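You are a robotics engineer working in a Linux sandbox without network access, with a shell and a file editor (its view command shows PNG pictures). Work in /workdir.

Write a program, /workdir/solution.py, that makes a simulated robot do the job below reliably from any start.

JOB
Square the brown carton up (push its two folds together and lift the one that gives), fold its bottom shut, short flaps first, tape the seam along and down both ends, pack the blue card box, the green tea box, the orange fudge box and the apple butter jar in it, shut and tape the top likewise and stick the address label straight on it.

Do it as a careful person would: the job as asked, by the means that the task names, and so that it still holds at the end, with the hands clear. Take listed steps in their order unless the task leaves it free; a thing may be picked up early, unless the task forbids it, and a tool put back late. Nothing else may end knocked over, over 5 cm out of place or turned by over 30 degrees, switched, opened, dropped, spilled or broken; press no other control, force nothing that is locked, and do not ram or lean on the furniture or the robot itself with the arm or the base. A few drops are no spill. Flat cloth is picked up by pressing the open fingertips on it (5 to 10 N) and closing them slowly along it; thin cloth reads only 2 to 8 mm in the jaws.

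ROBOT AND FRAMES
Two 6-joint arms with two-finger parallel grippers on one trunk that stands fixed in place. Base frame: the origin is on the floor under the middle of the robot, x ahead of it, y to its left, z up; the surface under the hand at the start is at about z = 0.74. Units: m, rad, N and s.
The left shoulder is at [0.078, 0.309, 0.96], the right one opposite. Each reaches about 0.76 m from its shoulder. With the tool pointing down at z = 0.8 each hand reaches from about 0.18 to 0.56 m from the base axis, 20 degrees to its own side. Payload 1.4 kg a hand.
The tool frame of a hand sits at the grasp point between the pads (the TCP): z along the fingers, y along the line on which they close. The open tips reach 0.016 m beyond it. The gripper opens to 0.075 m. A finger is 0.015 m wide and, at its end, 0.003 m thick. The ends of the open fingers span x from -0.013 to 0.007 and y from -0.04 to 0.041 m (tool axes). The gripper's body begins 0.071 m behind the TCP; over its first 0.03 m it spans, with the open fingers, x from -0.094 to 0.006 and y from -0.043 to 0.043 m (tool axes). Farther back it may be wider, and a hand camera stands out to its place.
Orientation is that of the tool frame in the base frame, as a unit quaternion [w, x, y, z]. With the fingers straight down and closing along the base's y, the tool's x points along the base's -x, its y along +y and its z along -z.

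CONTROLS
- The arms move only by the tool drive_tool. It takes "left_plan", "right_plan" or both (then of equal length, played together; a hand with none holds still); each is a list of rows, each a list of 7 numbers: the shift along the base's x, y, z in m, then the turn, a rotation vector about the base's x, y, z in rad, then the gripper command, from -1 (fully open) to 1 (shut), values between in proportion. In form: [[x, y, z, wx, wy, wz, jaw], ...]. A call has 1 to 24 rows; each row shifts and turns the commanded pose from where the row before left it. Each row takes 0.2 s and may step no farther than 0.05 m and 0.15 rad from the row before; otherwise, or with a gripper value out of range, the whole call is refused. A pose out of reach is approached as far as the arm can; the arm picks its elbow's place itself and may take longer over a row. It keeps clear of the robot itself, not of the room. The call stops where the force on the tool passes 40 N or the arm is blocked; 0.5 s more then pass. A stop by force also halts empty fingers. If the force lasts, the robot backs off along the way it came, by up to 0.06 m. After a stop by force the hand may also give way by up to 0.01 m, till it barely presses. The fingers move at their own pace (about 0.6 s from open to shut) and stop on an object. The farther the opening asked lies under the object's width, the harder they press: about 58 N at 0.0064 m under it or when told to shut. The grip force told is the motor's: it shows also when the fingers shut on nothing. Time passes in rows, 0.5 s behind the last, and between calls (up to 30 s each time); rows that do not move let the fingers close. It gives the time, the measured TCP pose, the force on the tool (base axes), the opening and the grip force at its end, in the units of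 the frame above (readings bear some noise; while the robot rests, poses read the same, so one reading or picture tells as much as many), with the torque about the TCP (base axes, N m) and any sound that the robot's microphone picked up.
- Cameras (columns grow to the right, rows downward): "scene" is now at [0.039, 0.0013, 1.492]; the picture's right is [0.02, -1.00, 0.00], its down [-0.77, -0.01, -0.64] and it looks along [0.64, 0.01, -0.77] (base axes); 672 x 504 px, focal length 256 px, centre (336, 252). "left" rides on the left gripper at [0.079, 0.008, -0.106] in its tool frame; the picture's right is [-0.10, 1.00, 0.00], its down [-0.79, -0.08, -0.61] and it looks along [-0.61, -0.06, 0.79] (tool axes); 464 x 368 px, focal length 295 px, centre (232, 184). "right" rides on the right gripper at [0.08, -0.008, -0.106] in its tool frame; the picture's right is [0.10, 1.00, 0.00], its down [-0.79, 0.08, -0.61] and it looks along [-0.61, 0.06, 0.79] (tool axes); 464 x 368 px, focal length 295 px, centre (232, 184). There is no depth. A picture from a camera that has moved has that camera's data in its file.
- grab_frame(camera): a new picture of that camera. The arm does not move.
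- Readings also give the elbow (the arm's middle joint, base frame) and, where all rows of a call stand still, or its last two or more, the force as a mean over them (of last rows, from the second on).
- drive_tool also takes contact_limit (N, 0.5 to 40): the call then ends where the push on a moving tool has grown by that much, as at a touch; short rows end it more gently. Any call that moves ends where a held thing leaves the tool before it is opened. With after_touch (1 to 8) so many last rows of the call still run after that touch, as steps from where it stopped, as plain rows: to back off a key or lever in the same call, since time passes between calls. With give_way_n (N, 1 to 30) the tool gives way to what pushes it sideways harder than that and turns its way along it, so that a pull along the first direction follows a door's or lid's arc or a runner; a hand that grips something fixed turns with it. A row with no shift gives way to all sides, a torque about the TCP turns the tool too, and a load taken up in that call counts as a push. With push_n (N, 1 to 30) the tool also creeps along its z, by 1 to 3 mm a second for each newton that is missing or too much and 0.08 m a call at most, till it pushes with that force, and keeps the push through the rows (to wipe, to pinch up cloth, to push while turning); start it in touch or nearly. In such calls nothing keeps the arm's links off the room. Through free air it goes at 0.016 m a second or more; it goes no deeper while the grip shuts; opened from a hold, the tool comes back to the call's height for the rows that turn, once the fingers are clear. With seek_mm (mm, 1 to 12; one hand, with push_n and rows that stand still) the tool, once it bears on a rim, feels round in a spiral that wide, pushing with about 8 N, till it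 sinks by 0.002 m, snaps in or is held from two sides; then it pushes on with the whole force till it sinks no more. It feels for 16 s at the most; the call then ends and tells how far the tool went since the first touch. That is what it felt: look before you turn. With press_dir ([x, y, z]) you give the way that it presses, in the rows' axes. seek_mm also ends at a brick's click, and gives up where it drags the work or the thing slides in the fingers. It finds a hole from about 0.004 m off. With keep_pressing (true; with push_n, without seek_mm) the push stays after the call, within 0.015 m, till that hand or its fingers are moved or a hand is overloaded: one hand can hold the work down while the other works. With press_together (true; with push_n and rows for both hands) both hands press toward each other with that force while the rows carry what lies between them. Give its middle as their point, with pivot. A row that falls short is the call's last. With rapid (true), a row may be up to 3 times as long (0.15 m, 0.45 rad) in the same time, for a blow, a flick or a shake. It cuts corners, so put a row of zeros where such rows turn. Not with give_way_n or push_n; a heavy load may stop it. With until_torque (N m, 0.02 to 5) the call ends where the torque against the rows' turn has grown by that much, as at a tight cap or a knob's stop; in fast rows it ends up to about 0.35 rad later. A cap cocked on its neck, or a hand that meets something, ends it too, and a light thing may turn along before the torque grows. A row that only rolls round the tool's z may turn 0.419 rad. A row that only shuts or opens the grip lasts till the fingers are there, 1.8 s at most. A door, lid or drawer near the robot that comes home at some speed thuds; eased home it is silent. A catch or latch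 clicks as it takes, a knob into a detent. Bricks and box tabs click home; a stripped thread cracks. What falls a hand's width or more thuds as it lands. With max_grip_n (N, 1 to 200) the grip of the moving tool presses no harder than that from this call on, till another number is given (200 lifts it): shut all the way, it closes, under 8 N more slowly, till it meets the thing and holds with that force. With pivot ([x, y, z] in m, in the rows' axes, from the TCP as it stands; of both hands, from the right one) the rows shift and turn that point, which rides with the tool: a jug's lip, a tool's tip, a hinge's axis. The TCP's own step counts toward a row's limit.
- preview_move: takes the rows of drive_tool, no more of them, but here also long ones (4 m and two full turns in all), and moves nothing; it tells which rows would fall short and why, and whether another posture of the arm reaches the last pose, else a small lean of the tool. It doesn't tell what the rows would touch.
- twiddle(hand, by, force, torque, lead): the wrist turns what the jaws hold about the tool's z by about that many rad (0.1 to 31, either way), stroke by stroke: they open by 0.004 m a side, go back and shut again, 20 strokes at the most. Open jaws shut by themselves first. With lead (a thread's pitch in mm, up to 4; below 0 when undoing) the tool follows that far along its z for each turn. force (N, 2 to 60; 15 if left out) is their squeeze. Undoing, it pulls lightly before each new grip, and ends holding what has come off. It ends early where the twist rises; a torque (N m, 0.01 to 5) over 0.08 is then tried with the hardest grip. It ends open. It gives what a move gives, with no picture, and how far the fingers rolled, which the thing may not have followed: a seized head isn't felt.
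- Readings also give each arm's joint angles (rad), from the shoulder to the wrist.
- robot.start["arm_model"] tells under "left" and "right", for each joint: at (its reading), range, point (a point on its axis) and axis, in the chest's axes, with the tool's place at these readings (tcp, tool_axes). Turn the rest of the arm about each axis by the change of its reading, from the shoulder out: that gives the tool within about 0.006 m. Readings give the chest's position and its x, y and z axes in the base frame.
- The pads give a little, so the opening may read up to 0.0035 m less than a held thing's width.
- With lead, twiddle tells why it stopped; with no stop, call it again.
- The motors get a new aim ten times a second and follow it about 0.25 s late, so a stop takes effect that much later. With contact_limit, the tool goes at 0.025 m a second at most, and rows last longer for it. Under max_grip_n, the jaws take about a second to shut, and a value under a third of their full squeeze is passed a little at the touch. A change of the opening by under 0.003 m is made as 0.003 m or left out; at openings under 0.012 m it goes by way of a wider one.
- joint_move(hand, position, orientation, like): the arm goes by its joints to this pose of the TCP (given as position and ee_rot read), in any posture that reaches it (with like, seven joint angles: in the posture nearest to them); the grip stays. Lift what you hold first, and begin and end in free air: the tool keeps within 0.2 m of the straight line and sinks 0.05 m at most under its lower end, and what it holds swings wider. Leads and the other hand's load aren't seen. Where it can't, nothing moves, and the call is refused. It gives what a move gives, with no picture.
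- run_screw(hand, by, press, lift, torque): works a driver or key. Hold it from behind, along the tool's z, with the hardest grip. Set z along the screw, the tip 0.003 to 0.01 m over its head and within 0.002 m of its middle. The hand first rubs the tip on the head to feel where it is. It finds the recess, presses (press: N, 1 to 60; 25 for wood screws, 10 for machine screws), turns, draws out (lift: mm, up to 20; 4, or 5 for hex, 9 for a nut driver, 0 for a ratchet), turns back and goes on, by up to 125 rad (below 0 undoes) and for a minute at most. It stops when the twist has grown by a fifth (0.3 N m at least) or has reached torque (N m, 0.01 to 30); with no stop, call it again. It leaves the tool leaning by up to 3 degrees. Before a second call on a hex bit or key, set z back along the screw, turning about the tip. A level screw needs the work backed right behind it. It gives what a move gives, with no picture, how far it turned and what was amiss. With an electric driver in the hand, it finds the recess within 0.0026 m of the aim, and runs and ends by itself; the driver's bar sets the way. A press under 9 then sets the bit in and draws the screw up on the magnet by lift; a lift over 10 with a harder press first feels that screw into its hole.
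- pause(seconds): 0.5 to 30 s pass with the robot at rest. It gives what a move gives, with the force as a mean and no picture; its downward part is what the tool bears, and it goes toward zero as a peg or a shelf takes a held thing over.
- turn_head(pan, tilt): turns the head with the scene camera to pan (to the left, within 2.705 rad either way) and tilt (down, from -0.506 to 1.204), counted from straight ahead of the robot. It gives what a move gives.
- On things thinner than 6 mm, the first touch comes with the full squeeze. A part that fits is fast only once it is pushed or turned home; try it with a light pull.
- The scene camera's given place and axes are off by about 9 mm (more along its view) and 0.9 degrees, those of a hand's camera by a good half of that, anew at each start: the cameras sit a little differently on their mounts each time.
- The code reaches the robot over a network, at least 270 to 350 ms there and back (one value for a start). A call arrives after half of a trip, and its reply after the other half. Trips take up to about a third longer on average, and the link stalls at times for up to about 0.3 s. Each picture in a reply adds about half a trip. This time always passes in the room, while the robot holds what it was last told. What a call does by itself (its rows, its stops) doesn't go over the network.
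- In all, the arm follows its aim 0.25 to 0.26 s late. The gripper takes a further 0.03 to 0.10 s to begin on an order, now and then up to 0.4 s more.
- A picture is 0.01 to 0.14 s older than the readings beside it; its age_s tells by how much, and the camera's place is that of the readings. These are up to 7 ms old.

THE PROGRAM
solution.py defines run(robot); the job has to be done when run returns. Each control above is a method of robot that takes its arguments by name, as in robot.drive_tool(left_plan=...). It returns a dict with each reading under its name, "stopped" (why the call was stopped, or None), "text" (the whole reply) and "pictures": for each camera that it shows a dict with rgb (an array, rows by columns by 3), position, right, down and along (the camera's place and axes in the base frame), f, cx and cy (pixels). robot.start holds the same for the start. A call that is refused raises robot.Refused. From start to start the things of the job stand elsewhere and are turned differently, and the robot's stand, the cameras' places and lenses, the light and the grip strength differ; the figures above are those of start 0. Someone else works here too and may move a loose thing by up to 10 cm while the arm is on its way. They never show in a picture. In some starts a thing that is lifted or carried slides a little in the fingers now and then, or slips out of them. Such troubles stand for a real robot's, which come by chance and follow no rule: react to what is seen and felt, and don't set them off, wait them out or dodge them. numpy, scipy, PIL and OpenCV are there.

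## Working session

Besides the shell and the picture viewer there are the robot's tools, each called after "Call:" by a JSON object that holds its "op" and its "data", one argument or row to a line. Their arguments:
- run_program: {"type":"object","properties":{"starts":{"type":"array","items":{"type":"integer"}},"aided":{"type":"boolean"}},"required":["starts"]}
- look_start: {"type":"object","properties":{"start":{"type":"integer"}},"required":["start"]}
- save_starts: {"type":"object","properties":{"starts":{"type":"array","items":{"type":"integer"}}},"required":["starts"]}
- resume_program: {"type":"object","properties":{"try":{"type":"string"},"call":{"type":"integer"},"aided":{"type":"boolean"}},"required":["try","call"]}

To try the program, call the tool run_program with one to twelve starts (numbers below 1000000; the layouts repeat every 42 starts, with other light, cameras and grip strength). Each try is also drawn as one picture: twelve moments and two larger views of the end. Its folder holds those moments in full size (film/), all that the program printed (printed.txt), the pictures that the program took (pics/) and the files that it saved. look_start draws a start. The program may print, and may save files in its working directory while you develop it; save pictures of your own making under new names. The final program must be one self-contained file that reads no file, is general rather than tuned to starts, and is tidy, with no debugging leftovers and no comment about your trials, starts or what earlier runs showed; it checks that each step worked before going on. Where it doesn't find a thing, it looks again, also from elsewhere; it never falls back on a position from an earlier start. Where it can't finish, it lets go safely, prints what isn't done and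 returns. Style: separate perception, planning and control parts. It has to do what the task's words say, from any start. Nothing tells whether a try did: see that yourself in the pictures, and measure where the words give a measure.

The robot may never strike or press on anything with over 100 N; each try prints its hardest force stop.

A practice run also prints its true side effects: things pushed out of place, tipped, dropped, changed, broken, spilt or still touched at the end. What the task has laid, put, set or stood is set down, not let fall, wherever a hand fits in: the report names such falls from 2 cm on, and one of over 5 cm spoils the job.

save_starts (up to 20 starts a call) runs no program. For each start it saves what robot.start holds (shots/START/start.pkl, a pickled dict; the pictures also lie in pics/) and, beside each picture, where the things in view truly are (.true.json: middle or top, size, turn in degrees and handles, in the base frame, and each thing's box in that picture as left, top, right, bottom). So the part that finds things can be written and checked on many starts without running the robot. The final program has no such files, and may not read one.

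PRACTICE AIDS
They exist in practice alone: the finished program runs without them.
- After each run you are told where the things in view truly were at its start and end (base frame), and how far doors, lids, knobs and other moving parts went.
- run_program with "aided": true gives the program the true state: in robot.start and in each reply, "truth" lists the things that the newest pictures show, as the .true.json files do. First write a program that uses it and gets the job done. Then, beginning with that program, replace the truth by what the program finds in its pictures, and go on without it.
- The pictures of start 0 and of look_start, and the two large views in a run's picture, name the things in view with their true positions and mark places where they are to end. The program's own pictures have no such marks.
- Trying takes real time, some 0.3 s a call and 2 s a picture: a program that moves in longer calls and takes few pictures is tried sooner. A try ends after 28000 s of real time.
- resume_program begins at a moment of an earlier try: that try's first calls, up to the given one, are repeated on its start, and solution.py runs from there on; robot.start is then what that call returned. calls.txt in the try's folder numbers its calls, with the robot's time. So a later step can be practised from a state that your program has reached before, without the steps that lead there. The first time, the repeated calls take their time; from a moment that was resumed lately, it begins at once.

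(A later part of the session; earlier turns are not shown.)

View /workdir/v/a.png

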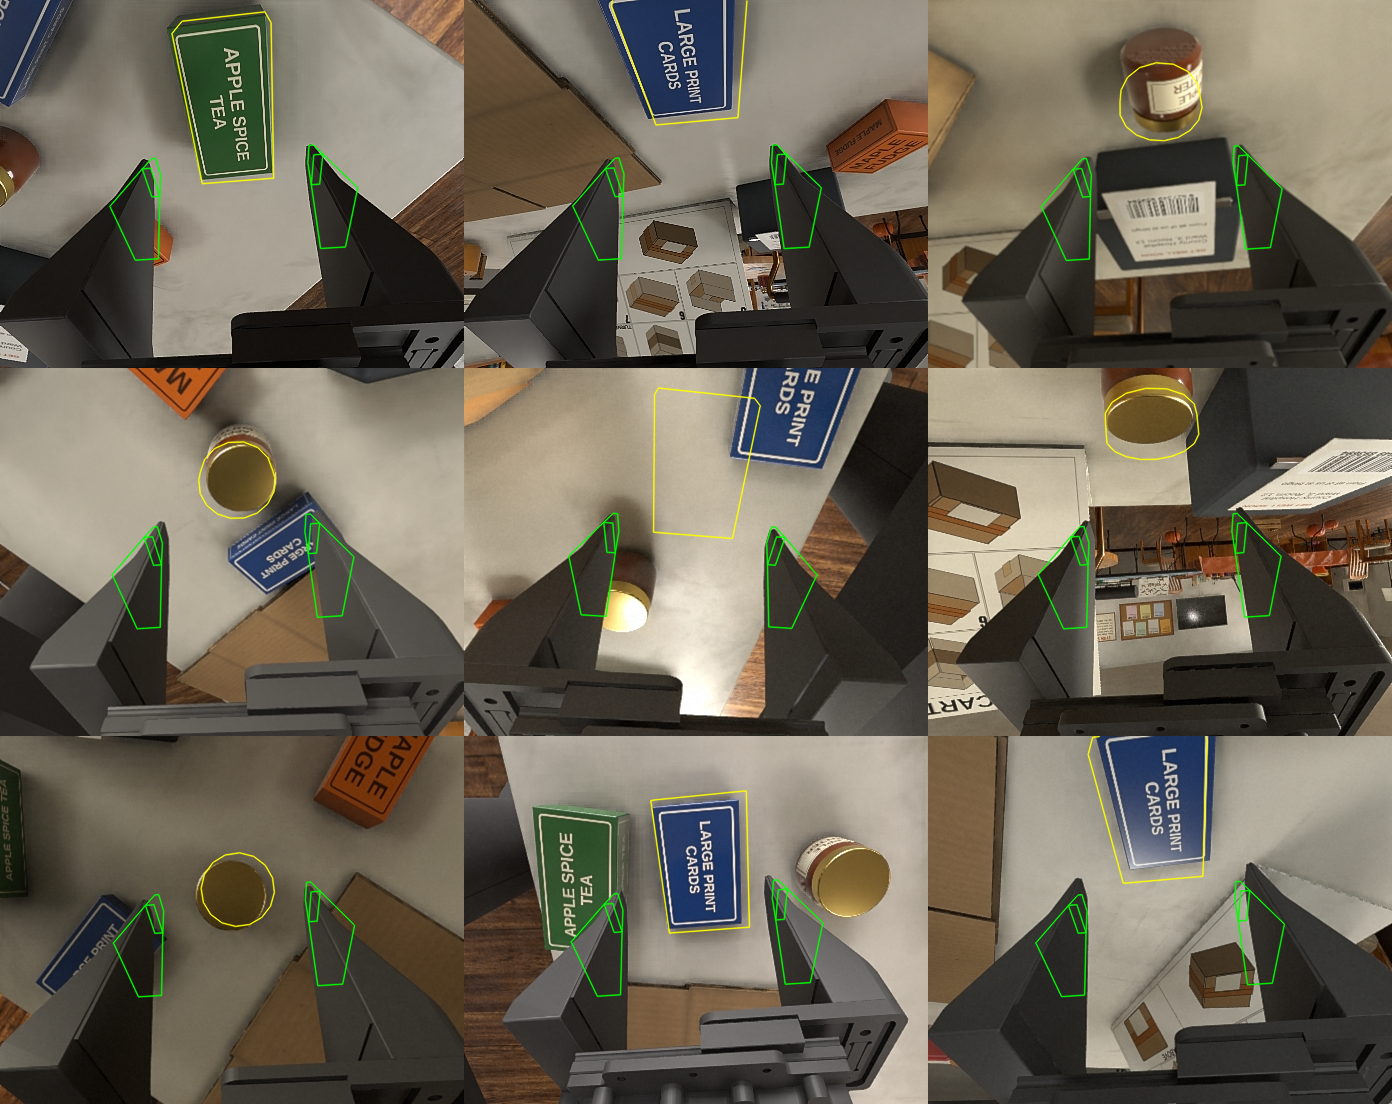

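```bash
cd /workdir && python - <<'E'
from ed import *
# feeder push out
between('60','def plan_push(thing, distance, room):','def plan_drag(','''def plan_push(leaflet, distance, room):
    """The shut fingertips push the leaflet straight back, low down."""
    (x, y, _), lean = leaflet.frame.at(distance, 0, 0), choices((35, 50, 65))[0]
    target = replace(leaflet, x=x, y=y)
    points = Ry(leaflet.LEAN) @ V(0, 0, 0.06) + vectors(V(-0.035, -0.015, distance, distance - 0.035), 0, V(0.025, 0, 0, 0.025))

    def pushing(arm):
        path = Path(arm, points, tilted(lean)).within(leaflet.frame)
        return choose(lean / 30, (room.touching(*leaflet.boxes()), path[:, :2]), (room.touching(*target.boxes()), path[:, 2:]))
    return by_either_hand(pushing) + sweep(room, target.points())


''')
between('80','    def push(self, thing, distance, *yielding):','    def make_room(self):','''    def push_leaflet(self):
        """Push the leaflet back by a little, if that is worth it and can be done."""
        driver, scene = self.driver, self.scene
        self.park()
        scene.leaflet, scene.brown_print = self.eye.leaflet(scene.table)
        leaflet, room = scene.leaflet, self.room(scene.leaflet)
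        distance = min(self.ROOMY, self.first_scene.leaflet.x + self.MOST_PUSH) - leaflet.x
        if distance < 0.01 or not is_feasible(plan_push, leaflet, distance, room):
            return
        meet, push = plan_push(leaflet, distance, room)
        self.go(meet)
        driver.follow(meet)
        driver.settle(meet.arm)
        driver.follow(push[:1], step=0.005, every=3, steer=[meet.arm], guard=0.03)
        driver.relax(meet.arm)
        driver.follow(push[1:])
        self.park()
        scene.leaflet, scene.brown_print = self.eye.leaflet(scene.table)

''')
sub('80','''        self.places = self.places or self.find_places()
''','''        if not self.places:
            self.push_leaflet()
            self.places = choose_places(scene)
''')
sub('80',"self.scene = self.first_scene = self.places = self.feeder_home = None","self.scene = self.first_scene = self.places = None")
sub('80',"""'put the tape gun back': self.return_gun,
                'put the feeder back': self.return_feeder}""","""'put the tape gun back': self.return_gun}""")
# grasp centring
between('40','def has_moved(','def find_held_gun','''def find_again(view, scene, thing):
    """A thing as it fits best near where it was, unless what can be seen of that place speaks against it."""
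    evidence = carton_evidence(view, scene) if isinstance(thing, Carton) else thing_evidence(view, scene, thing)
    glare = view.tone.max(2) > 1.15
    fit = Fit(view, np.where(glare, np.maximum(evidence, 0), evidence), [thing])
    area = cv2.countNonZero(fit.outline(thing)) / fit.zoom ** 2
    return fit.refine([thing], PLACE, stiffness=0.004 * area, rounds=3) if fit.quality(thing)[0] > -0.15 else None


''')
between('75','    def confirm(self','    def gun_grasp','''    def confirm(self, thing, arm=None):
        """Make sure, with the hands at it, that a thing has not been moved, and tell how far off it seems.

        This goes by a hand's camera if one is named. A doubt is not raised again about a thing that a
        clear look has since found at the same place.
        """
        view, most = (self.hand_view(arm), 0.018) if arm else (self.view(), 0.014)
        seen, before = find_again(view, self.scene, thing), self.doubted.pop(thing.name, None)
        moved = not seen or length(seen.points() - thing.points()).max() > most
        if moved and not (before and before.apart(thing) < 0.005):
            self.doubted[thing.name] = thing
            raise Setback(f'the {thing.name} seems to have been moved')
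        return (seen or thing).frame.origin - thing.frame.origin

''')
between('80','    def pick_up(self, thing, take, lift, force):','        for _ in range(3):              # a thing that is met','''    def straddle(self, thing, take):
        """Bring the open jaws round a thing. They are centred on a good partly by the hand's camera."""
        driver, arm, closing = self.driver, take.arm, take.turns[-1][:, 1] * (1, 1, 0)
        is_good = isinstance(thing, Good)
        self.go(take)
        off = np.clip(self.eye.confirm(thing, arm if is_good else None) @ closing, -0.012, 0.012)
        for aside in 0.6 * is_good * off + np.copysign(0.006, off) * V(0, 1, -1):
            driver.follow(take.shifted(aside * closing), step=0.012, every=4, steer=[arm], guard=0.03)
            if length(driver.error(arm)) < 0.014:
                driver.settle(arm)
            if length(driver.error(arm)) < 0.009:
                return
            driver.relax(arm)
        raise Setback(f'a finger has landed on the {thing.name}')

    def pick_up(self, thing, take, lift, force):
        driver, arm = self.driver, take.arm
        self.straddle(thing, take)
''')
sub('80','''        self.go(take)
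        self.eye.confirm(gun)
        driver.follow(take, step=0.012, every=4, steer=[RIGHT], guard=0.02)
        driver.settle(RIGHT)
''','''        self.straddle(gun, take)
''')
between('80','    def locate(self, good):','    def fetch(self','''    def search(self, good):
        """Where a good is on the table; it may be hard to see, or have rolled over."""
        for shape, look in itertools.product((good, good.rolled()), (self.eye.view, lambda: self.peek(good))):
            with suppress(Setback):
                return self.eye.thing(shape, look())
        raise Setback(f'the {good.name} is not to be seen')

    def locate(self, good):
        """Where a good is on the table, or None if it is in the carton."""
        try:
            return self.search(good)
        except Setback:
            if not is_packed(self.peek(self.scene.carton), good, self.scene.carton):
                raise

''')
sub('80','good = goods[name] = self.eye.thing(good)','good = goods[name] = self.search(good)')
sub('80','''            if flat.shear > 40 or flat.is_near(target, 0.018, 5):
                break
            try:
''','''            if flat.shear > 40:
                break
            if flat.is_near(target, 0.018, 5):
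                if is_feasible(plan_squaring, flat, self.room(flat)):
                    break
                x, y, _ = flat.toward(target, 1.5).origin       # the soft arms swallow part of a short drag
                target = replace(target, x=x, y=y)
            try:
''')
sub('e_job.py',"try: Eye.confirm(s,thing,arm); moved=False","try: off=Eye.confirm(s,thing,arm); moved=False")
sub('e_job.py',"""else t.apart(thing)>.014): raise Setback('moved')
""","""else t.apart(thing)>.014): raise Setback('moved')
        if arm: print(' h',ROBOT.n,thing.name[:6],arm.name[0],'%.0f'%(off@s.driver.pose(arm).axes[:,1]*1000),'x%.0f'%(off@s.driver.pose(arm).axes[:,0]*1000))
        return off
""")
E
grep -n "has_moved" src/*.py; sed -n 56,74p src/30_things.py; grep -n "def level" -A4 src/10_geometry.py; python build.py; cat > t_hov3.py <<'E'
from t_hov2 import *
for h in H:
    if h['fallen']: continue
    v=view(h); g=good(h); S=Scene(Table(**h['table']),None,None,None,None,Carton(**h['carton']),{}); s=find_again(v,S,g); P=Frame(*h['pose'])
    print(h['s'],h['n'],h['arm'][0],g.name[:4],'none' if not s else (P.axes.T@(s.frame.origin-g.frame.origin)*1000).round(0)[:2], h['true'] and (P.axes.T@((V(*h['true']['centre'])-g.frame.origin)*(1,1,0))*1000).round(0)[:2])
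E
python t_hov3.py
```

```text
    def inset(self, points):
        """How far points lie within the edges."""
        x, y, _ = np.moveaxis(self.frame.local(points), -1, 0)
        return np.min([x, self.DEPTH - x, self.WIDTH / 2 - np.abs(y)], 0)


@dataclass(frozen=True)
class Leaflet(Thing):
    """A board that leans away from the robot; its frame lies on its foot."""
    WIDTH, HEIGHT, LEAN = 0.42, 0.297, 28

    def boxes(self):
        return [self.frame.child(NIL, Ry(self.LEAN)).box((-0.004, -self.WIDTH / 2, 0),
                                                         (0.05, self.WIDTH / 2, self.HEIGHT))]

    def hulls(self):
        return [self.frame.child(NIL, Ry(self.LEAN)).box((0, -self.WIDTH / 2, 0),
                                                         (0, self.WIDTH / 2, self.HEIGHT)).corners()]

108:    def level(x, y, yaw, z=TABLE_Z):
109-        return Frame(vectors(x, y, z), Rz(yaw))
110-
111-    def at(self, x, y, z):
112-        return self.place(vectors(x, y, z))
97 56 l gree [ 3. -1.] [-0.  1.]
97 76 l appl [ 3. -3.] [-1.  1.]
97 109 l blue [ 7. -5.] [1. 0.]
78 72 l appl [1. 3.] [2. 1.]
78 91 l blue [3. 3.] [0. 2.]
78 113 l blue [3. 7.] [0. 3.]
78 516 l blue [9. 6.] [0. 4.]
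78 533 r blue none [65. 44.]
78 543 r blue [-5.  1.] [-1. -3.]
78 564 r blue [-8.  3.] [-1. -2.]
78 574 r blue [-7.  4.] [-1. -2.]
66 50 l appl [ 6. -1.] [-2. -3.]
75 53 l appl [-3. -5.] [3. 1.]
75 72 l oran [ 2. -1.] [0. 1.]
49 69 l appl [6. 8.] [-6.  1.]
50 75 l blue [-4. -3.] [-0.  4.]
50 96 l appl [-3. -5.] [-6. -5.]
50 115 l gree [-5. -2.] [1. 4.]
63 70 l appl [-0. -3.] [5. 7.]
64 64 l blue [15.  5.] [-2.  5.]
```

```bash
cd /workdir && python - <<'E'
from ed import *
sub('80','0.6 * is_good * off','0.5 * is_good * off')
E
python build.py; cat t_map.py; sed -i '/if n==6: d=/d' t_places.py; grep -n "^def plan_tumble" -A215 src/60_scripts.py
```

```text
from core import *
import sys,time
np.set_printoptions(precision=3,suppress=True,linewidth=200)
room=Room([],Table(.15,-.2,0).boxes())
def closing(c): return plan_steadying(c,c,room)+(p:=plan_short_flaps(c,room,plan_steadying(c,c,room).paths[2][-1:]))+plan_near_flap(c,room,p.paths[2])+plan_long_flaps(replace(c,near=53),room,p.paths[2])
S=lambda c,shut:replace(c,standing=True,shear=90,tail_shut=shut)
SH=dict(near=90,far=90,left=90,right=90)
def either(f): return cheapest([(0,a) for a in ARMS],f)[1]
F={'steady1':lambda c:plan_steadying(S(c,False),S(c,False),room),'steady2':lambda c:plan_steadying(S(c,True),S(c,True),room),'sq':lambda c:plan_squaring(c,room),
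 'raise1':lambda c:plan_raising(replace(c,shear=90),Carton(.435,-.11,34),room),
 'raise1to':lambda c:plan_raising(Carton(.443,-.15,2,shear=90),c,room),
 'raise3':lambda c:plan_raising(replace(c,shear=90,tail_shut=True),Carton(.435,-.15,28),room),
 'close1':lambda c:closing(S(c,False)),'close2':lambda c:closing(S(c,True)),
 'tape1':lambda c:plan_taping(S(c,False),GUN_GRASP,room),'tape2':lambda c:plan_taping(S(c,True),GUN_GRASP,room),
 'pack':lambda c:sum((plan_packing(replace(g,x=c.x-.08,y=c.y+.24,yaw=120),S(c,True),room) for g in GOODS),Plan()),'label':lambda c:plan_labelling(Feeder(.6,.14,0),replace(S(c,True),**SH),room),
 'gun':lambda c:plan_gun_lift(Gun(c.x+.1,c.y-.4,c.yaw),room),
 'tumble':lambda c:plan_tumble(replace(S(c,False),**SH),Carton(.43,-.11,10),room),
 'tumbleto':lambda c:plan_tumble(replace(S(Carton(.40,-.13,30),False),**SH),c,room)}
def show(name,yaws,xs=np.arange(.33,.52,.03),ys=np.arange(-.04,-.26,-.03)):
    t=time.time(); print(name,'yaws',yaws,'y',ys)
    for x in xs:
        row=[]
        for yaw in yaws:
            for y in ys:
                try: row.append('%3.0f'%F[name](Carton(x,y,yaw)).cost)
                except Setback as e: e=str(e); row.append(' '+('l' if 'left' in e else 'r' if 'right' in e else 't')+('#' if 'room' in e else '.'))
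            row.append(' |')
        print('%.2f'%x,''.join(row))
    print('%.2f s each'%((time.time()-t)/len(xs)/len(ys)/len(yaws)))
if __name__=='__main__':
    for a in sys.argv[1:]:
        n,y=a.split(':'); show(n,eval(y+','))
182:def plan_tumble(carton, tube, room):
183-    """Lift the carton by its upper near corners, so that it swings over, and lay it on its far wall."""
184-    angles = np.arange(0, 91, 7.5)
185-    shares = ramp(angles, 5, 45)
186-    half = (Carton.WIDE + Carton.CARD) / 2
187-    lift = np.interp(angles, (0, 15, 40, 50, 85, 90), (0, 0.01, 0.01, -0.003, -0.003, 0))
188-    pivots = carton.toward(tube, shares).child(
189-        vectors(half * (1 - shares) - (Carton.WALL / 2 + Carton.FLAP) * shares, 0, lift))
190-    tipped = pivots.child(NIL, Ry(angles))
191-    grips = Frame(tipped.at(0.022 - 2 * half, 0, carton.rim.origin[2] - TABLE_Z - 0.02), pivots.axes)
192-    body = carton.frame.child(V(half, 0, 0)).local(carton.points())
193-    return plan_ends(grips, room) + sweep(room, tipped.place(body[:, None]))
194-
195-
196-def flap_keys(outward, rest, angles, lever, along, clear=0.005, force=1.0):
197-    """Points, in the rim's frame, and pushes of a fingertip behind the flap that rests on the given side."""
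198-    short = outward[1] != 0
199-    hinge = outward * (Carton.LONG if short else Carton.WIDE) / 2 - short * 0.004 * UP
200-    angles, lever, along, clear, force = (np.asarray(value, float)[..., None]
201-                                          for value in (angles, lever, along, clear, force))
202-    blade, back = cosd(angles) * UP - sind(angles) * outward, cosd(angles) * outward + sind(angles) * UP
203-    moment = (0.28 + 0.05 * np.radians(angles) if short else 0.41) * ramp(angles - rest, -4, 14 + 0.45 * rest)
204-    if rest < 45:
205-        push = force * moment / lever * (0.1 * ramp(angles, 90, 60) * blade - back)     # lest the tip slide to the hinge
206-    else:
207-        push = force * moment / lever * -UP / np.maximum(sind(angles), 0.7)             # nothing may be holding the carton
208-    return hinge + along * np.abs(np.cross(outward, UP)) + lever * blade + clear * back, push
209-
210-
211-NEAR, FAR, TO_LEFT, TO_RIGHT = V(-1, 0, 0), V(1, 0, 0), V(0, 1, 0), V(0, -1, 0)
212-
213-
214-def steadied(carton):
215-    return replace(carton, shear=90, right=38)
216-
217-
218-def plan_steadying(carton, target, room):
219-    """The right hand pinches its short flap, slides the carton to its place and folds the flap part way.
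220-
221-    That keeps the carton square; pushed on its flaps alone, it would fold flat again.
222-    """
223-    lean, along = choices((15, 5, 25, 35), (0, -0.02, 0.02, -0.035))
224-    frames = carton.toward(target, np.linspace(0, 1, 4)).child(carton.frame.local(carton.rim.origin))
225-
226-    def phase(rim, angle, gap, rise=0.0):
227-        flap = rim.child(V(0, -Carton.LONG / 2, -0.004), Rx(-angle))
228-        return Path(RIGHT, vectors(along, 0, Carton.FLAP - 0.011 + rise), tilted(lean), gap, spot=NIL).within(flap)
229-    boxes = replace(target, near=0, far=0).boxes()
230-    placed = room.touching(*boxes[:5], boxes[6])
231-    return (choose(((lean - 15) / 20) ** 2 + (along / 0.05) ** 2,
232-                   (room.touching(*carton.boxes()), phase(carton.rim, carton.right, 0.06, V(0.045, 0))),
233-                   (room, phase(frames, carton.right, 0)),
234-                   (placed, phase(target.rim, V(12, 24, 36, 48, steadied(target).right), 0)),
235-                   (placed, phase(target.rim, V(33, 29), 0.03, V(0, 0.045))))
236-            + sweep(room, frames.place(carton.rim.local(carton.points())[:, None])))
237-
238-
239-HOLD_GAP = 0.056
240-LONG_ARC = np.r_[-6, np.arange(0, 91, 10)]
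241-SPRUNG = 53                             # the angle to which a folded long flap goes back
242-
243-
244-def plan_short_flaps(carton, room, *beside):
245-    """The left hand, astride the far flap, folds its short flap and holds it; the right bends its one well over."""
246-    rim, boxes = carton.rim, replace(carton, near=0, far=0).boxes()
247-    room = room.touching(*boxes[:4], boxes[4])
248-    askew, last = choices((0, -7, 7), (70, 64))
249-
250-    def left(angle, clear=0.004, force=1.0, outside=0.012, extra=NIL):
251-        lever = np.interp(angle, (0, 90), (0.062, 0.047))
252-        points, pushes = flap_keys(TO_LEFT, carton.left, angle, lever, Carton.WIDE / 2 + outside - HOLD_GAP, clear, force)
253-        turn = Rz(askew) @ tilted(0, -60 - (last - 60) * ramp(angle, 0, 90), -90)
254-        return room.beside(*beside), Path(LEFT, points, turn, HOLD_GAP, pushes + extra, (0.003, -HOLD_GAP / 2, 0.016)).within(rim)
255-    angles = np.linspace(-6, 90, 11)
256-    plan = choose((askew / 7) ** 2 + (70 - last) / 4, left(V(-6, -6), V(0.045, 0.015)), left(angles),
257-                  left(V(102), force=0, outside=0.005, extra=downward(15)))
258-
259-    lean, inward, upright, roll = choices((15, 30, 45), (45, 32, 20), (8, 18), (90, 70, 50))
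260-    shared = room.touching(boxes[6]).beside(plan.paths[2])
261-
262-    def right(angle, clear=0.005, force=1.0, shift=NIL):
263-        share = np.interp(angle, (0, 90, 140), (0, 0.6, 1))
264-        lever = np.interp(angle, (100, 150), (0.055, 0.062))
265-        points, pushes = flap_keys(TO_RIGHT, 24, angle, lever, share * (upright - 8) / 500, clear, force)
266-        turn = tilted(lean + (upright - lean) * share, inward + (10 - inward) * ramp(angle, 30, 140), roll)
267-        return shared, Path(RIGHT, points + shift, turn, 0, pushes).within(rim)
268-    return plan + choose((lean / 60) ** 2 + ((45 - inward) / 25) ** 2 + ((90 - roll) / 50) ** 2,
269-                         right(V(10, 10), V(0.025, 0.012), 0, shift=np.outer((0.04, 0), UP)),
270-                         right(angles[2:]),
271-                         right(np.arange(100, 157, 8)),
272-                         right(V(145, 125, 100, 80, 70), V(0.005, 0.005, 0.005, 0.005, 0.03), 0))
273-
274-
275-def plan_near_flap(carton, room, *beside):
276-    """The right hand folds the near flap and stays astride its edge.
277-
278-    An unbent flap is pushed in line with the left hand, lest the carton spin; a bent one is pressed down clear of it.
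279-    """
280-    left_by, last = choices((0, 10, -10, -20), (33, 27, 40))
281-    boxes, bent = replace(carton, far=0).boxes(), carton.near >= 45
282-    shared = room.touching(*boxes[:4], boxes[6]).beside(*beside)
283-
284-    def phase(angle, clear=0.003, force=1.0, extra=NIL, shift=NIL):
285-        lever = np.interp(angle, (30, 90), (0.063, 0.05))
286-        points, pushes = flap_keys(NEAR, carton.near, angle, lever, 0.01 if bent else 0.075, clear, force)
287-        turn = Rz(left_by) @ tilted(45 - (45 - last) * ramp(angle, 10, 80), 0, 90)
288-        return shared, Path(RIGHT, points + shift, turn, OPEN, pushes + extra, (0, -OPEN / 2, 0.016)).within(carton.rim)
289-    return choose((left_by / 12) ** 2 + abs(last - 33) / 10,
290-                  phase(V(-6, -6), V(0.035, 0.015), shift=np.outer((0.04, 0), UP)),
291-                  phase(LONG_ARC),
292-                  phase(V(90), 0.002, 0, downward(14 * bent)),
293-                  phase(V(90, 90), V(0.01, 0.05), 0, shift=np.outer((0.005, 0.03), NEAR)))
294-
295-
296-def plan_long_flaps(carton, room, *beside):
297-    """While the right hand holds the near flap, the left folds the far one, pushing toward it, and holds both."""
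298-    plan = plan_near_flap(carton, room, *beside)
299-    askew, left_by = choices((0, -15, 15, -30), (-48, -40, -56))
300-    shared = room.touching(*carton.boxes()[:4]).beside(plan.paths[2])
301-
302-    def phase(angle, clear=0.003, force=1.0, extra=NIL):
303-        points, pushes = flap_keys(FAR, carton.far, angle, np.interp(angle, (45, 90), (0.055, 0.057)), 0.06, clear, force)
304-        return shared, Path(LEFT, points, Rz(askew) @ tilted(0, left_by, -90), HOLD_GAP,
305-                            pushes + 0.35 * pushes[..., :1] * TO_LEFT + extra, (0, HOLD_GAP / 2, 0.016)).within(carton.rim)
306-    plan += choose((askew / 20) ** 2 + ((left_by + 48) / 12) ** 2,
307-                   phase(V(-6), 0.01), phase(LONG_ARC), phase(V(90), 0.002, 0, downward(17)))
308-    hold = plan.paths[-1]
309-    plan.paths[-1] = replace(hold, points=hold.tcp() + hold.turns @ TIP, spot=TIP)
310-    return plan
311-
312-
313-def plan_holding(carton, room):
314-    """The left hand presses down the long flaps, which may have sprung back."""
315-    askew, left_by = choices((0, -15, 15, -30), (-48, -40, -56))
316-    path = Path(LEFT, vectors(-0.002, 0.06, V(0.085, 0.05, 0.002, 0.002)), Rz(askew) @ tilted(0, left_by, -90), HOLD_GAP,
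317-                downward([0, 0, 0, 17])).within(carton.rim)
318-    return choose((askew / 20) ** 2 + ((left_by + 48) / 12) ** 2, (room.touching(*carton.boxes()[:4]), path))
319-
320-
321-GUN_GRASP = Frame(V(-0.187, 0.0325, Gun.MIDDLE - 0.004), tilted(8, 0, 180))
322-GUN_GAP = 0.062
323-
324-
325-def in_hand(thing, grasp):
326-    """Points of a thing in the frame of the tool that has it by the given grasp."""
327-    return grasp.local(thing.frame.local(thing.points(0.06)))
328-
329-
330-def grasping(arm, frame, grasp, gap, *rises):
331-    """The tool at a grasp of the thing with the given frame, raised by each of the heights."""
332-    return Path(arm, grasp.origin, grasp.axes, gap, spot=NIL).within(frame).shifted(np.outer(rises, UP))
333-
334-
335-def plan_gun_lift(gun, room):
336-    """Take the gun by its handle, as it is held for taping."""
337-    grasp = Frame(GUN_GRASP.origin[None, None], GUN_GRASP.axes)
338-    held = in_hand(gun, GUN_GRASP)
339-    return choose([0], (room.touching(*gun.boxes()[1:]), grasping(RIGHT, gun.frame, grasp, GUN_GAP, 0.09, 0)),
340-                  (room, replace(grasping(RIGHT, gun.frame, grasp, 0, 0.02, 0.1), held=held)))
341-
342-
343-def plan_gun_slide(gun, target, room):
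344-    """Slide the gun along the table by its handle."""
345-    roll, lean = choices((0, 180), (10, 22, 35))
346-    grasp = Frame(GUN_GRASP.origin + vectors(-0.03 * (roll == 0), 0, 0), tilted(lean, 0, roll))
347-    frames = gun.toward(target, np.linspace(0, 1, 9))
348-    return (choose((lean / 30) ** 2, (room.touching(*gun.boxes()[1:]), grasping(RIGHT, gun.frame, grasp, GUN_GAP, 0.09, 0)),
349-                   (room, grasping(RIGHT, frames, grasp, 0, 0.002)),
350-                   (room, grasping(RIGHT, target.frame, grasp, GUN_GAP, 0, 0.09)))
351-            + sweep(room, frames.place(gun.frame.local(gun.points(0.03))[:, None])[:, 1:]))
352-
353-
354-def plan_gun_pull(gun, room):
355-    """Reach over the handle of a gun that is too far off and draw it nearer."""
356-    lean, askew = choices((20, 30, 40, 50), (0, -15, 15))
357-    handle = gun.handle().at(0.03, 0, 0)
358-    side = -np.sign(gun.frame.local(RIGHT.root)[1])
359-    turn = Rz(heading(handle - RIGHT.root) + askew) @ tilted(lean)
360-    across = side * (0.012 + sind(lean) / cosd(lean) * V(-0.01, 0.024, 0.024, 0.024, -0.01)
361-                     + V(0.014, 0.014, -0.05, -0.038, -0.038))
362-    path = Path(RIGHT, handle + gun.frame.along(0, across, V(0.045, -0.008, -0.008, -0.008, 0.045)), turn)
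363-    return choose((lean / 30) ** 2 + (askew / 20) ** 2, (room.touching(*gun.boxes()), path[:, :2]), (room, path[:, 2:]))
364-
365-
366-def plan_taping(carton, grasp, room):
367-    """Roll the tape up the right wall, along the seam and down the left wall, where it is cut."""
368-    rim, top = carton.rim, replace(carton, near=90, right=90, far=90, left=90).boxes()[:8]
369-    wall = Carton.LONG / 2 + 0.015
370-    upright = np.array([(0, 0, -1), (0, -1, 0), (-1, 0, 0)], float)
371-    held = in_hand(Gun(0, 0, 0), grasp)
372-    room = room.touching(*top)
373-    lowest, = choices((45, 48, 55))
374-
375-    def phase(*keys):
376-        y, z, share, sideways, down = np.array(keys, float).T
377-        turn = Rx((lowest - 92) * share + 2) @ upright @ grasp.axes
378-        return room, Path(RIGHT, vectors(0, y, z), turn, 0, vectors(0, sideways, -down),
379-                          grasp.local(Gun.MIDDLE * UP), held).within(rim)
380-    plan = choose((lowest - 45) / 2,
381-                  phase((-wall - 0.035, 0.03, 0, 0, 0), (-wall - 0.03, -0.048, 0, 0, 0), (-wall - 0.008, -0.05, 0, 0, 0)),
382-                  phase(*[(-wall, -0.05, 0, 1.5, 0)] * 2),
383-                  phase((-wall, -0.05, 0, 5.4, 0), (-wall, -0.008, 0, 5.4, 0)),
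384-                  phase((-wall - 0.004, -0.006, 0, 0, 0), (-wall - 0.004, 0.012, 0, 0, 0), (-0.118, 0.02, 0, 0, 0),
385-                        (-0.105, 0.02, 0, 0, 0)),
386-                  phase((-0.105, 0.014, 0, 0, 6), (-0.03, 0.014, 0.05, 0, 6)),
387-                  phase((0.08, 0.014, 0.8, 0, 6), (0.098, 0.014, 0.8, 0, 6), (0.098, 0.014, 0.8, 0, 1.5)),
388-                  phase((0.1, 0.018, 0.8, 0, 0), (0.122, 0.018, 0.85, 0, 0), (wall + 0.006, 0.005, 0.9, 0, 0),
389-                        (wall + 0.006, -0.008, 1, 0, 0)),
390-                  phase((wall, -0.008, 1, -6.5, 0), (wall, -0.05, 1, -6.5, 0), (wall, -0.05, 0.65, -5, 0)),
391-                  phase((wall + 0.015, -0.04, 0.8, 0, 0), (wall + 0.015, 0.05, 0.6, 0, 0), (-0.12, 0.06, 0, 0, 0)))
392-
393-    toward, tilt, roll, y = choices((45, 30, 60), (45, 58, 70), range(0, 360, 30), (0.05, 0.075))
394-    press = Path(LEFT, vectors(0.06, y, V(0.035, 0.008, 0.002)), Rz(toward) @ tilted(-tilt, 0, roll), 0,
395-                 downward([0, 0, 20])).within(rim)
396-    gun = plan.paths[4][-1:] + plan.paths[5][:1]
397-    return plan + choose(20 * (y - 0.05) + ((tilt - 45) / 20) ** 2, (room.beside(gun.divided([4]), *plan.paths[6:]), press))
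```

```bash
cd /workdir && cat > t_l6b.py <<'E'
from t_places import *
S=scene(6); S.leaflet=replace(S.leaflet,x=.638); loose=[S.carton,S.gun,*S.goods.values()]; room=S.room(*loose)
def seal(c):
    out=''
    def tr(k,f):
        nonlocal out
        try: return f()
        except Setback as e: e=str(e); out+=k+('l' if 'left' in e else 'r' if 'right' in e else 't')+('#' if 'room' in e else '.')
    p=tr('S',lambda:plan_steadying(c,c,room))
    if not p: return out
    s=tr('F',lambda:plan_short_flaps(c,room,p.paths[2][-1:]))
    if s: tr('N',lambda:plan_near_flap(c,room,s.paths[2])) and tr('L',lambda:plan_long_flaps(replace(c,near=SPRUNG),room,s.paths[2]))
    tr('T',lambda:plan_taping(c,GUN_GRASP,room))
    return out or 'OK'
shut=int(sys.argv[1]); ys=np.arange(-.13,-.26,-.02)
for yaw in eval(sys.argv[2]):
    print('shut',shut,'yaw',yaw,ys*100)
    for x in np.arange(.36,.49,.03):
        print('%.2f'%x,*['%-7s'%seal(Carton(x,y,yaw,standing=True,shear=90,tail_shut=bool(shut))) for y in ys])
E
(OMP_NUM_THREADS=1 python t_l6b.py 0 "(18,26,34,42,50)" > p0.txt & OMP_NUM_THREADS=1 python t_l6b.py 1 "(18,26,34,42,50)" > p1.txt; wait); paste p0.txt p1.txt
```

```text
shut 0 yaw 18 [-13. -15. -17. -19. -21. -23. -25.]	shut 1 yaw 18 [-13. -15. -17. -19. -21. -23. -25.]
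0.36 Nr#Tl#  Nr#Tl#  Tl#     Tl#     Ll#Tl#  Ll#     Lr.    	0.36 Nr#Tl#  Nr#Tl#  Nr#Tl#  Nr#     Nr#     Nr#     Nr#    
0.39 St#     St#     St#     Tl#     Tl#     Ll#Tl#  Ll#    	0.39 St#     St#     St#     Nr#Tl#  Nr#Tl#  Nr#Tl#  Nr#Tl# 
0.42 St#     St#     St#     Tl#     Ll#Tl#  Ll#Tl#  Ll#    	0.42 St#     St#     St#     Fl#Tl#  Fl#Tl#  Fl#Tl#  Tl#    
0.45 St#     St#     St#     Tl#     Tl#     Tl#     Ll#Tl# 	0.45 St#     St#     St#     Fl#Tr#  Fl#Tl#  Fl#Tl#  Fl#Tl# 
0.48 St#     St#     St#     Ll#Tl#  Ll#Tl#  Ll#Tl#  Ll#Tl# 	0.48 St#     St#     St#     Fl#Tr#  Fl#Tl#  Fl#Tl#  Fl#Tl# 
shut 0 yaw 26 [-13. -15. -17. -19. -21. -23. -25.]	shut 1 yaw 26 [-13. -15. -17. -19. -21. -23. -25.]
0.36 OK      OK      Ll#     Ll#     Lr.     Lr.     Lr.    	0.36 Nr#     Nr#     Nr#     Nr#     Nr#     Nr#     Nr#    
0.39 Tl#     Tl#     OK      Ll#     Ll#     Lr.     Lr.    	0.39 Nr#     Nr#     Nr#     Nr#     Nr#     Nr#     Nr#    
0.42 St#     St#     St#     OK      OK      OK      Ll#    	0.42 St#     St#     St#     OK      OK      Ll#     Ll#    
0.45 St#     St#     St#     OK      OK      OK      Ll#    	0.45 St#     St#     St#     Fl#     Fl#     Fl#     OK     
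0.48 St#     St#     St#     Tl#     OK      Ll#     Ll#    	0.48 St#     St#     St#     Fl#Tr#  Fl#Tl#  Fl#Tl#  Fl#    
shut 0 yaw 34 [-13. -15. -17. -19. -21. -23. -25.]	shut 1 yaw 34 [-13. -15. -17. -19. -21. -23. -25.]
0.36 Tr#     Ll#Tr#  Lr.     Lr.     Lr.     Nr.     Nr.    	0.36 Nr#Tr#  Nr#Tr#  Nr#Tr#  Nr#Tr#  Nr#Tr#  Nr.Tr#  Nr.Tr# 
0.39 OK      OK      Ll#     Lr.     Lr.     Nr.     Nr.    	0.39 Nr#     Nr#     Nr#     Nr#     Nr#     Nr.     Nr.    
0.42 St#     St#     OK      OK      OK      OK      Nr.    	0.42 St#     St#     OK      Ll#     OK      OK      Nr.    
0.45 St#     St#     St#     OK      OK      OK      Ll#    	0.45 St#     St#     St#     OK      OK      OK      OK     
0.48 St#     St#     St#     OK      OK      OK      Ll#    	0.48 St#     St#     St#     Fl#     Fl#     Fl#     OK     
shut 0 yaw 42 [-13. -15. -17. -19. -21. -23. -25.]	shut 1 yaw 42 [-13. -15. -17. -19. -21. -23. -25.]
0.36 Ll#Tr#  Lr.Tr#  Lr.Tr#  Nr.     Nr.     Fr.     Fr.    	0.36 Nr#Tr#  Nr#Tr#  Nr#Tr#  Nr.Tr#  Nr.Tr#  Nr.Tr#  Nr.Tr. 
0.39 OK      Ll#     Lr.     Nr.     Nr.     Fr.     Fr.    	0.39 Nr#     Nr#     Nr#     Nr.     Nr.     Nr.     Nr.Tr. 
0.42 OK      OK      OK      Ll#     Nr.     Nr.     Fr.    	0.42 OK      OK      OK      Ll#     Nr.     Nr.     Nr.Tr. 
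0.45 St#     St#     St#     Ll#     Ll#     Fr.     Fr.    	0.45 St#     St#     St#     Ll#     Ll#     Ll#     Fr.    
0.48 St#     St#     St#     Fr.     Fr.     Fr.     Fr.    	0.48 St#     St#     St#     Tr#     Tr#     Tr#     Lr.Tr# 
shut 0 yaw 50 [-13. -15. -17. -19. -21. -23. -25.]	shut 1 yaw 50 [-13. -15. -17. -19. -21. -23. -25.]
0.36 Lr.Tr#  Nr.     Nr.     Fr.     Fr.     Fr.     Fr.Tr. 	0.36 Fl#Tr#  Fl#Tr#  Fl#Tr#  Fl#Tr.  Fl#Tr.  Fl#Tr.  Fl#Tr. 
0.39 OK      Nr.     Nr.     Fr.     Fr.     Fr.     Fr.    	0.39 Nr#     Nr.     Nr.     Nr.     Nr.Tr.  Fr.Tr.  Fr.Tr. 
0.42 St#     Ll#     Nr.     Fr.     Fr.     Fr.     Fr.    	0.42 St#     Nr#     Nr.     Nr.     Nr.Tr.  Fr.Tr.  Fr.Tr. 
0.45 St#     St#     Fr.     Fr.     Fr.     Fr.     Fr.    	0.45 St#     St#     Ll#     Lr.     Fr.     Fr.Tr.  Fr.Tr. 
0.48 St#     St#     St#     Fr.     Fr.     Sr#     Sr.    	0.48 St#     St#     St#     Lr.Tr#  Fr.Tr#  Fr.Tr#  Fr.Tr# 
```

```bash
cd /workdir && sed -n 128,181p src/60_scripts.py; cat > t_l6c.py <<'E'
from t_places import *
S=scene(6); S.leaflet=replace(S.leaflet,x=.638); loose=[S.carton,S.gun,*S.goods.values()]; room=S.room(*loose)
def test(*fs):
    out=''
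    for k,f in fs:
        try: f()
        except Setback as e: e=str(e); out+=k+('l' if 'left' in e else 'r' if 'right' in e else 't')+('#' if 'room' in e else '.')
    return out or 'OK'
up=Carton(*eval(sys.argv[1]),standing=True,shear=90,**SHUT); top=Carton(*eval(sys.argv[2]),standing=True,shear=90,tail_shut=True); ys=np.arange(-.15,-.26,-.02)
for yaw in (-10,0,10,20,30):
    print('yaw',yaw,ys*100)
    for x in np.arange(.40,.53,.03):
        print('%.2f'%x,*['%-7s'%test(('T',lambda:plan_tumble(up,t,room)),('R',lambda:plan_raising(t,top,room))) for y in ys for t in [Carton(x,y,yaw,shear=90,tail_shut=True)]])
E
(OMP_NUM_THREADS=1 python t_l6c.py .39,-.14,34 .42,-.17,34 > p0.txt & OMP_NUM_THREADS=1 python t_l6c.py .42,-.19,30 .45,-.2,34 > p1.txt; wait); paste p0.txt p1.txt
```

```text
    tail = Carton.WALL / 2 + (0.002 if tube.tail_shut else Carton.FLAP)
    long, high = tail + Carton.WALL / 2 + Carton.FLAP, Carton.WIDE + Carton.CARD
    askew, last, along = choices((0, 25, 38, 50), (88, 81), (0, 0.04))
    hinge = vectors(Carton.FLAP - long, along, high - Carton.CARD / 2)
    turn = Rz(-askew) @ tilted(90, 0, -90)

    def tipped(angles, shares, lift=0.0):
        """Frames on the edge on which the carton stands."""
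        frames = tube.toward(target, shares)
        return frames.child(vectors(tail * (1 - shares) - high / 2 * shares, 0, lift), Ry(angles))

    def slack(angles):
        """The lift that keeps the tail off the table even if it lags."""
        lagging = np.clip(heading(V(high, long, 0)), angles - 16, angles)
        return 0.008 + long * (sind(lagging) - sind(angles)) + high * (cosd(lagging) - cosd(angles))

    def phase(angles, shares, lift=0.0, over=0.0, back=0.0, gap=OPEN):
        """The hand tips from its first to its last pitch; beyond that the flap bends."""
        edge = tipped(angles, shares, lift).place(hinge) + tipped(np.minimum(angles, last), shares).along(-Carton.FLAP, 0, 0)
        points = vectors(0.012, 0, over) - np.asarray(back)[..., None] * turn[..., 2]
        return room, Path(LEFT, points, turn, gap, spot=NIL).within(Frame(edge, tipped(np.clip(angles, first, last), shares).axes))
    parts = np.linspace(0, 1, 7)
    gaps = np.interp(parts, (0, 0.5, 1), (OPEN, 0.022, 0.014))      # narrow before the carton topples by itself
    rising, shares = first + (last - first) * parts, sind(90 * parts)
    plan = choose((askew / 55) ** 2 + (88 - last) / 7 + 12 * along,
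                  phase(0, 0, over=V(0.02, 0.025), back=V(0.06, 0)),
                  phase(first * parts, 0, over=gaps / 2 - 0.0015, gap=gaps),
                  phase(first, 0, over=0.002, gap=0),
                  phase(rising, shares, slack(rising), gap=0),
                  phase(last + (90 - last) * parts, 1, slack(last) * (1 - parts) - 0.006 * parts, gap=0),
                  phase(90, 1, over=0.012, back=V(0, 0.045)))
    body = tube.frame.child(V(tail, 0, 0)).local(tube.points())
    return plan + sweep(room, tipped(np.r_[first / 2, first + (90 - first) * parts], np.r_[0, shares]).place(body[:, None]))


def plan_ends(frames, room, rise=0.05):
    """Clamp the carton's end walls between the edges of the outer pads and take it through frames."""
    plan = Plan()
    first, last = (Frame(frames.origin[i], frames.axes[i]) for i in (0, -1))
    for arm in ARMS:
        inward, lean = choices((35, 28, 42), range(-10, 61, 10))

        def phase(frame, out, up=0.0, force=0.0):
            return room, Path(arm, vectors(0, arm.side * (Carton.LONG / 2 + 0.0018 + out), up),
                              tilted(lean, -arm.side * inward), OPEN, vectors(0, -arm.side * force, 0.13 * force),
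                              (0, arm.side * OPEN / 2, 0.014)).within(frame)
        plan += choose((inward - 35) ** 2 / 100 + (lean / 70) ** 2,
                       phase(first, V(0.03, 0.015, 0, 0), V(rise, 0, 0, 0), V(0, 0, 0, 5)),
                       phase(frames, 0, 0, 5),
                       phase(last, V(0, 0.015, 0.03), V(0, 0, rise)))
        room = room.beside(plan.paths[1])
    return plan


yaw -10 [-15. -17. -19. -21. -23. -25.]	yaw -10 [-15. -17. -19. -21. -23. -25.]
0.40 Tt#Rt#  Tt#Rt#  Tt#Rt#  Tt#Rt#  Tt#Rt#  Tt#Rt# 	0.40 Tr#Rt#  Tt#     Tt#     Tt#     Tt#     Tt#    
0.43 Tt#Rt#  Rt#     Rt#     Rt#     Rt#     Rt#    	0.43 Tr#Rt#  Tr#     OK      OK      OK      OK     
0.46 Tt#Rt#  Rt#     Rt#     Rt#     Rt#     Rt#    	0.46 Tr#Rt#  Tr#     OK      OK      OK      OK     
0.49 Tt#Rt#  Rt#     Rt#     Rt#     Rt#     Rt#    	0.49 Tr#Rt#  OK      OK      OK      OK      OK     
0.52 Tt#Rt#  Tt#Rt#  Rt#     Rt#     Rt#     Rt#    	0.52 Tt#Rt#  Tt#Rt#  OK      OK      OK      OK     
yaw 0 [-15. -17. -19. -21. -23. -25.]	yaw 0 [-15. -17. -19. -21. -23. -25.]
0.40 Tt#Rt#  Tt#Rt#  Tt#Rt#  Tt#Rt#  Tt#Rt#  Tt#Rt# 	0.40 Tt#Rt#  Tt#     Tt#     Tt#     Tt#     Tt#    
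0.43 Tt#Rt#  Rt#     Rt#     Rt#     Rt#     Rt#    	0.43 Tt#Rt#  OK      OK      OK      OK      OK     
0.46 Tt#Rt#  Rt#     Rt#     Rt#     Rt#     Rt#    	0.46 Tt#Rt#  OK      OK      OK      OK      OK     
0.49 Tt#Rt#  Rt#     Rt#     Rt#     Rt#     Rt#    	0.49 Tt#Rt#  OK      OK      OK      OK      OK     
0.52 Tt#Rt#  Rt#     Rt#     Rt#     Rt#     Rt#    	0.52 Tt#Rt#  OK      OK      OK      OK      OK     
yaw 10 [-15. -17. -19. -21. -23. -25.]	yaw 10 [-15. -17. -19. -21. -23. -25.]
0.40 Tt#Rt#  Tt#Rl#  Tt#Rl#  Tt#Rl#  Tt#Rl#  Tt#Rl# 	0.40 Tt#Rt#  Tt#Rl#  Tt#Rl#  Tt#Rl#  Tt#Rl#  Tt#Rl# 
0.43 Tt#Rt#  Rt#     Rt#     Rt#     Rt#     Rt#    	0.43 Tt#Rt#  Rt#     OK      OK      OK      OK     
0.46 Tt#Rt#  Rt#     Rt#     Rt#     Rt#     Rt#    	0.46 Tt#Rt#  Rt#     OK      OK      OK      OK     
0.49 Tt#Rt#  Rt#     Rt#     Rt#     Rt#     Rt#    	0.49 Tt#Rt#  OK      OK      OK      OK      OK     
0.52 Tt#Rt#  Rt#     Rt#     Rt#     Rt#     Rt#    	0.52 Tt#Rt#  OK      OK      OK      OK      OK     
yaw 20 [-15. -17. -19. -21. -23. -25.]	yaw 20 [-15. -17. -19. -21. -23. -25.]
0.40 Tt#Rl#  Tt#Rl#  Tt#Rl#  Tt#Rl#  Tt#Rl#  Tt#Rl# 	0.40 Tt#Rl#  Tt#Rl#  Tt#Rl#  Tt#Rl#  Tt#Rl#  Tt#Rl# 
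0.43 Tt#Rt#  Tt#Rt#  Tt#Rl#  Tt#Rl#  Tt#Rl#  Tt#Rl# 	0.43 Tt#Rt#  Tt#Rt#  Tt#Rl#  Tt#Rl#  Tt#Rl#  Tt#Rl# 
0.46 Tt#Rt#  Rt#     Rt#     Rt#     Rl#     Tr#Rl# 	0.46 Tt#Rt#  Rt#     OK      OK      Rl#     Rl#    
0.49 Tt#Rt#  Rt#     Rt#     Rt#     Rt#     Rl#    	0.49 Tt#Rt#  Rt#     OK      OK      OK      Rl#    
0.52 Tt#Rt#  Rt#     Rt#     Rt#     Rt#     Rt#    	0.52 Tt#Rt#  Rt#     OK      OK      OK      OK     
yaw 30 [-15. -17. -19. -21. -23. -25.]	yaw 30 [-15. -17. -19. -21. -23. -25.]
0.40 Tt#Rl#  Tt#Rl#  Tt#Rl#  Tr.Rl#  Tr.Rl#  Tr.Rl# 	0.40 Tt#Rl#  Tt#Rl#  Tt#Rl#  Tr.Rl#  Tr.Rl#  Tr.Rl# 
0.43 Tt#Rl#  Tt#Rl#  Tt#Rl#  Tt#Rl#  Tr.Rl#  Tr.Rl# 	0.43 Tt#Rl#  Tt#Rl#  Tt#Rl#  Tt#Rl#  Tr.Rl#  Tr.Rl# 
0.46 Tt#Rt#  Rt#     Rl#     Rl#     Tr#Rl#  Tr.Rl# 	0.46 Tt#Rt#  Rt#     Rl#     Rl#     Rl#     Tr.Rl# 
0.49 Tt#Rt#  Rt#     Rl#     Rl#     Rl#     Tr.Rl# 	0.49 Tt#Rt#  Rt#     Rl#     Rl#     Rl#     Tr.Rl# 
0.52 Tt#Rt#  Rt#     Rt#     Rl#     Tr#Rl#  Tt#Rl# 	0.52 Tt#Rt#  Rt#     OK      Rl#     Rl#     Tt#Rl# 
```

```bash
cd /workdir && python - <<'E'
from ed import *
sub('65','''        return plan_sealing(carton, table, room) + Plan(cost=later.cost)

    work =''','''        hemmed_in = not is_feasible(plan_raising, replace(carton, x=carton.x + 0.02, yaw=5, standing=False), carton, room)
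        return plan_sealing(carton, table, room) + Plan(cost=later.cost + 20 * hemmed_in)

    work =''')
E
python build.py;  OMP_NUM_THREADS=1 timeout 500 python t_places.py 6 13
```

```text
 6 Pr L638,203  !! {'there is no room to move the thing': 1440, 'the left hand has no room for the move': 72, 'the right hand has no room for the move': 29, "the place is too near the table's edge": 28} ['choose_places', 'cheapest'] 65s
13  L635,270 c9 41 -29  -6 | 44 -11  38 | 47 -13  38 stay q9 g2 58 -66  20 clear gLaLbL pack BGOA 23s
```

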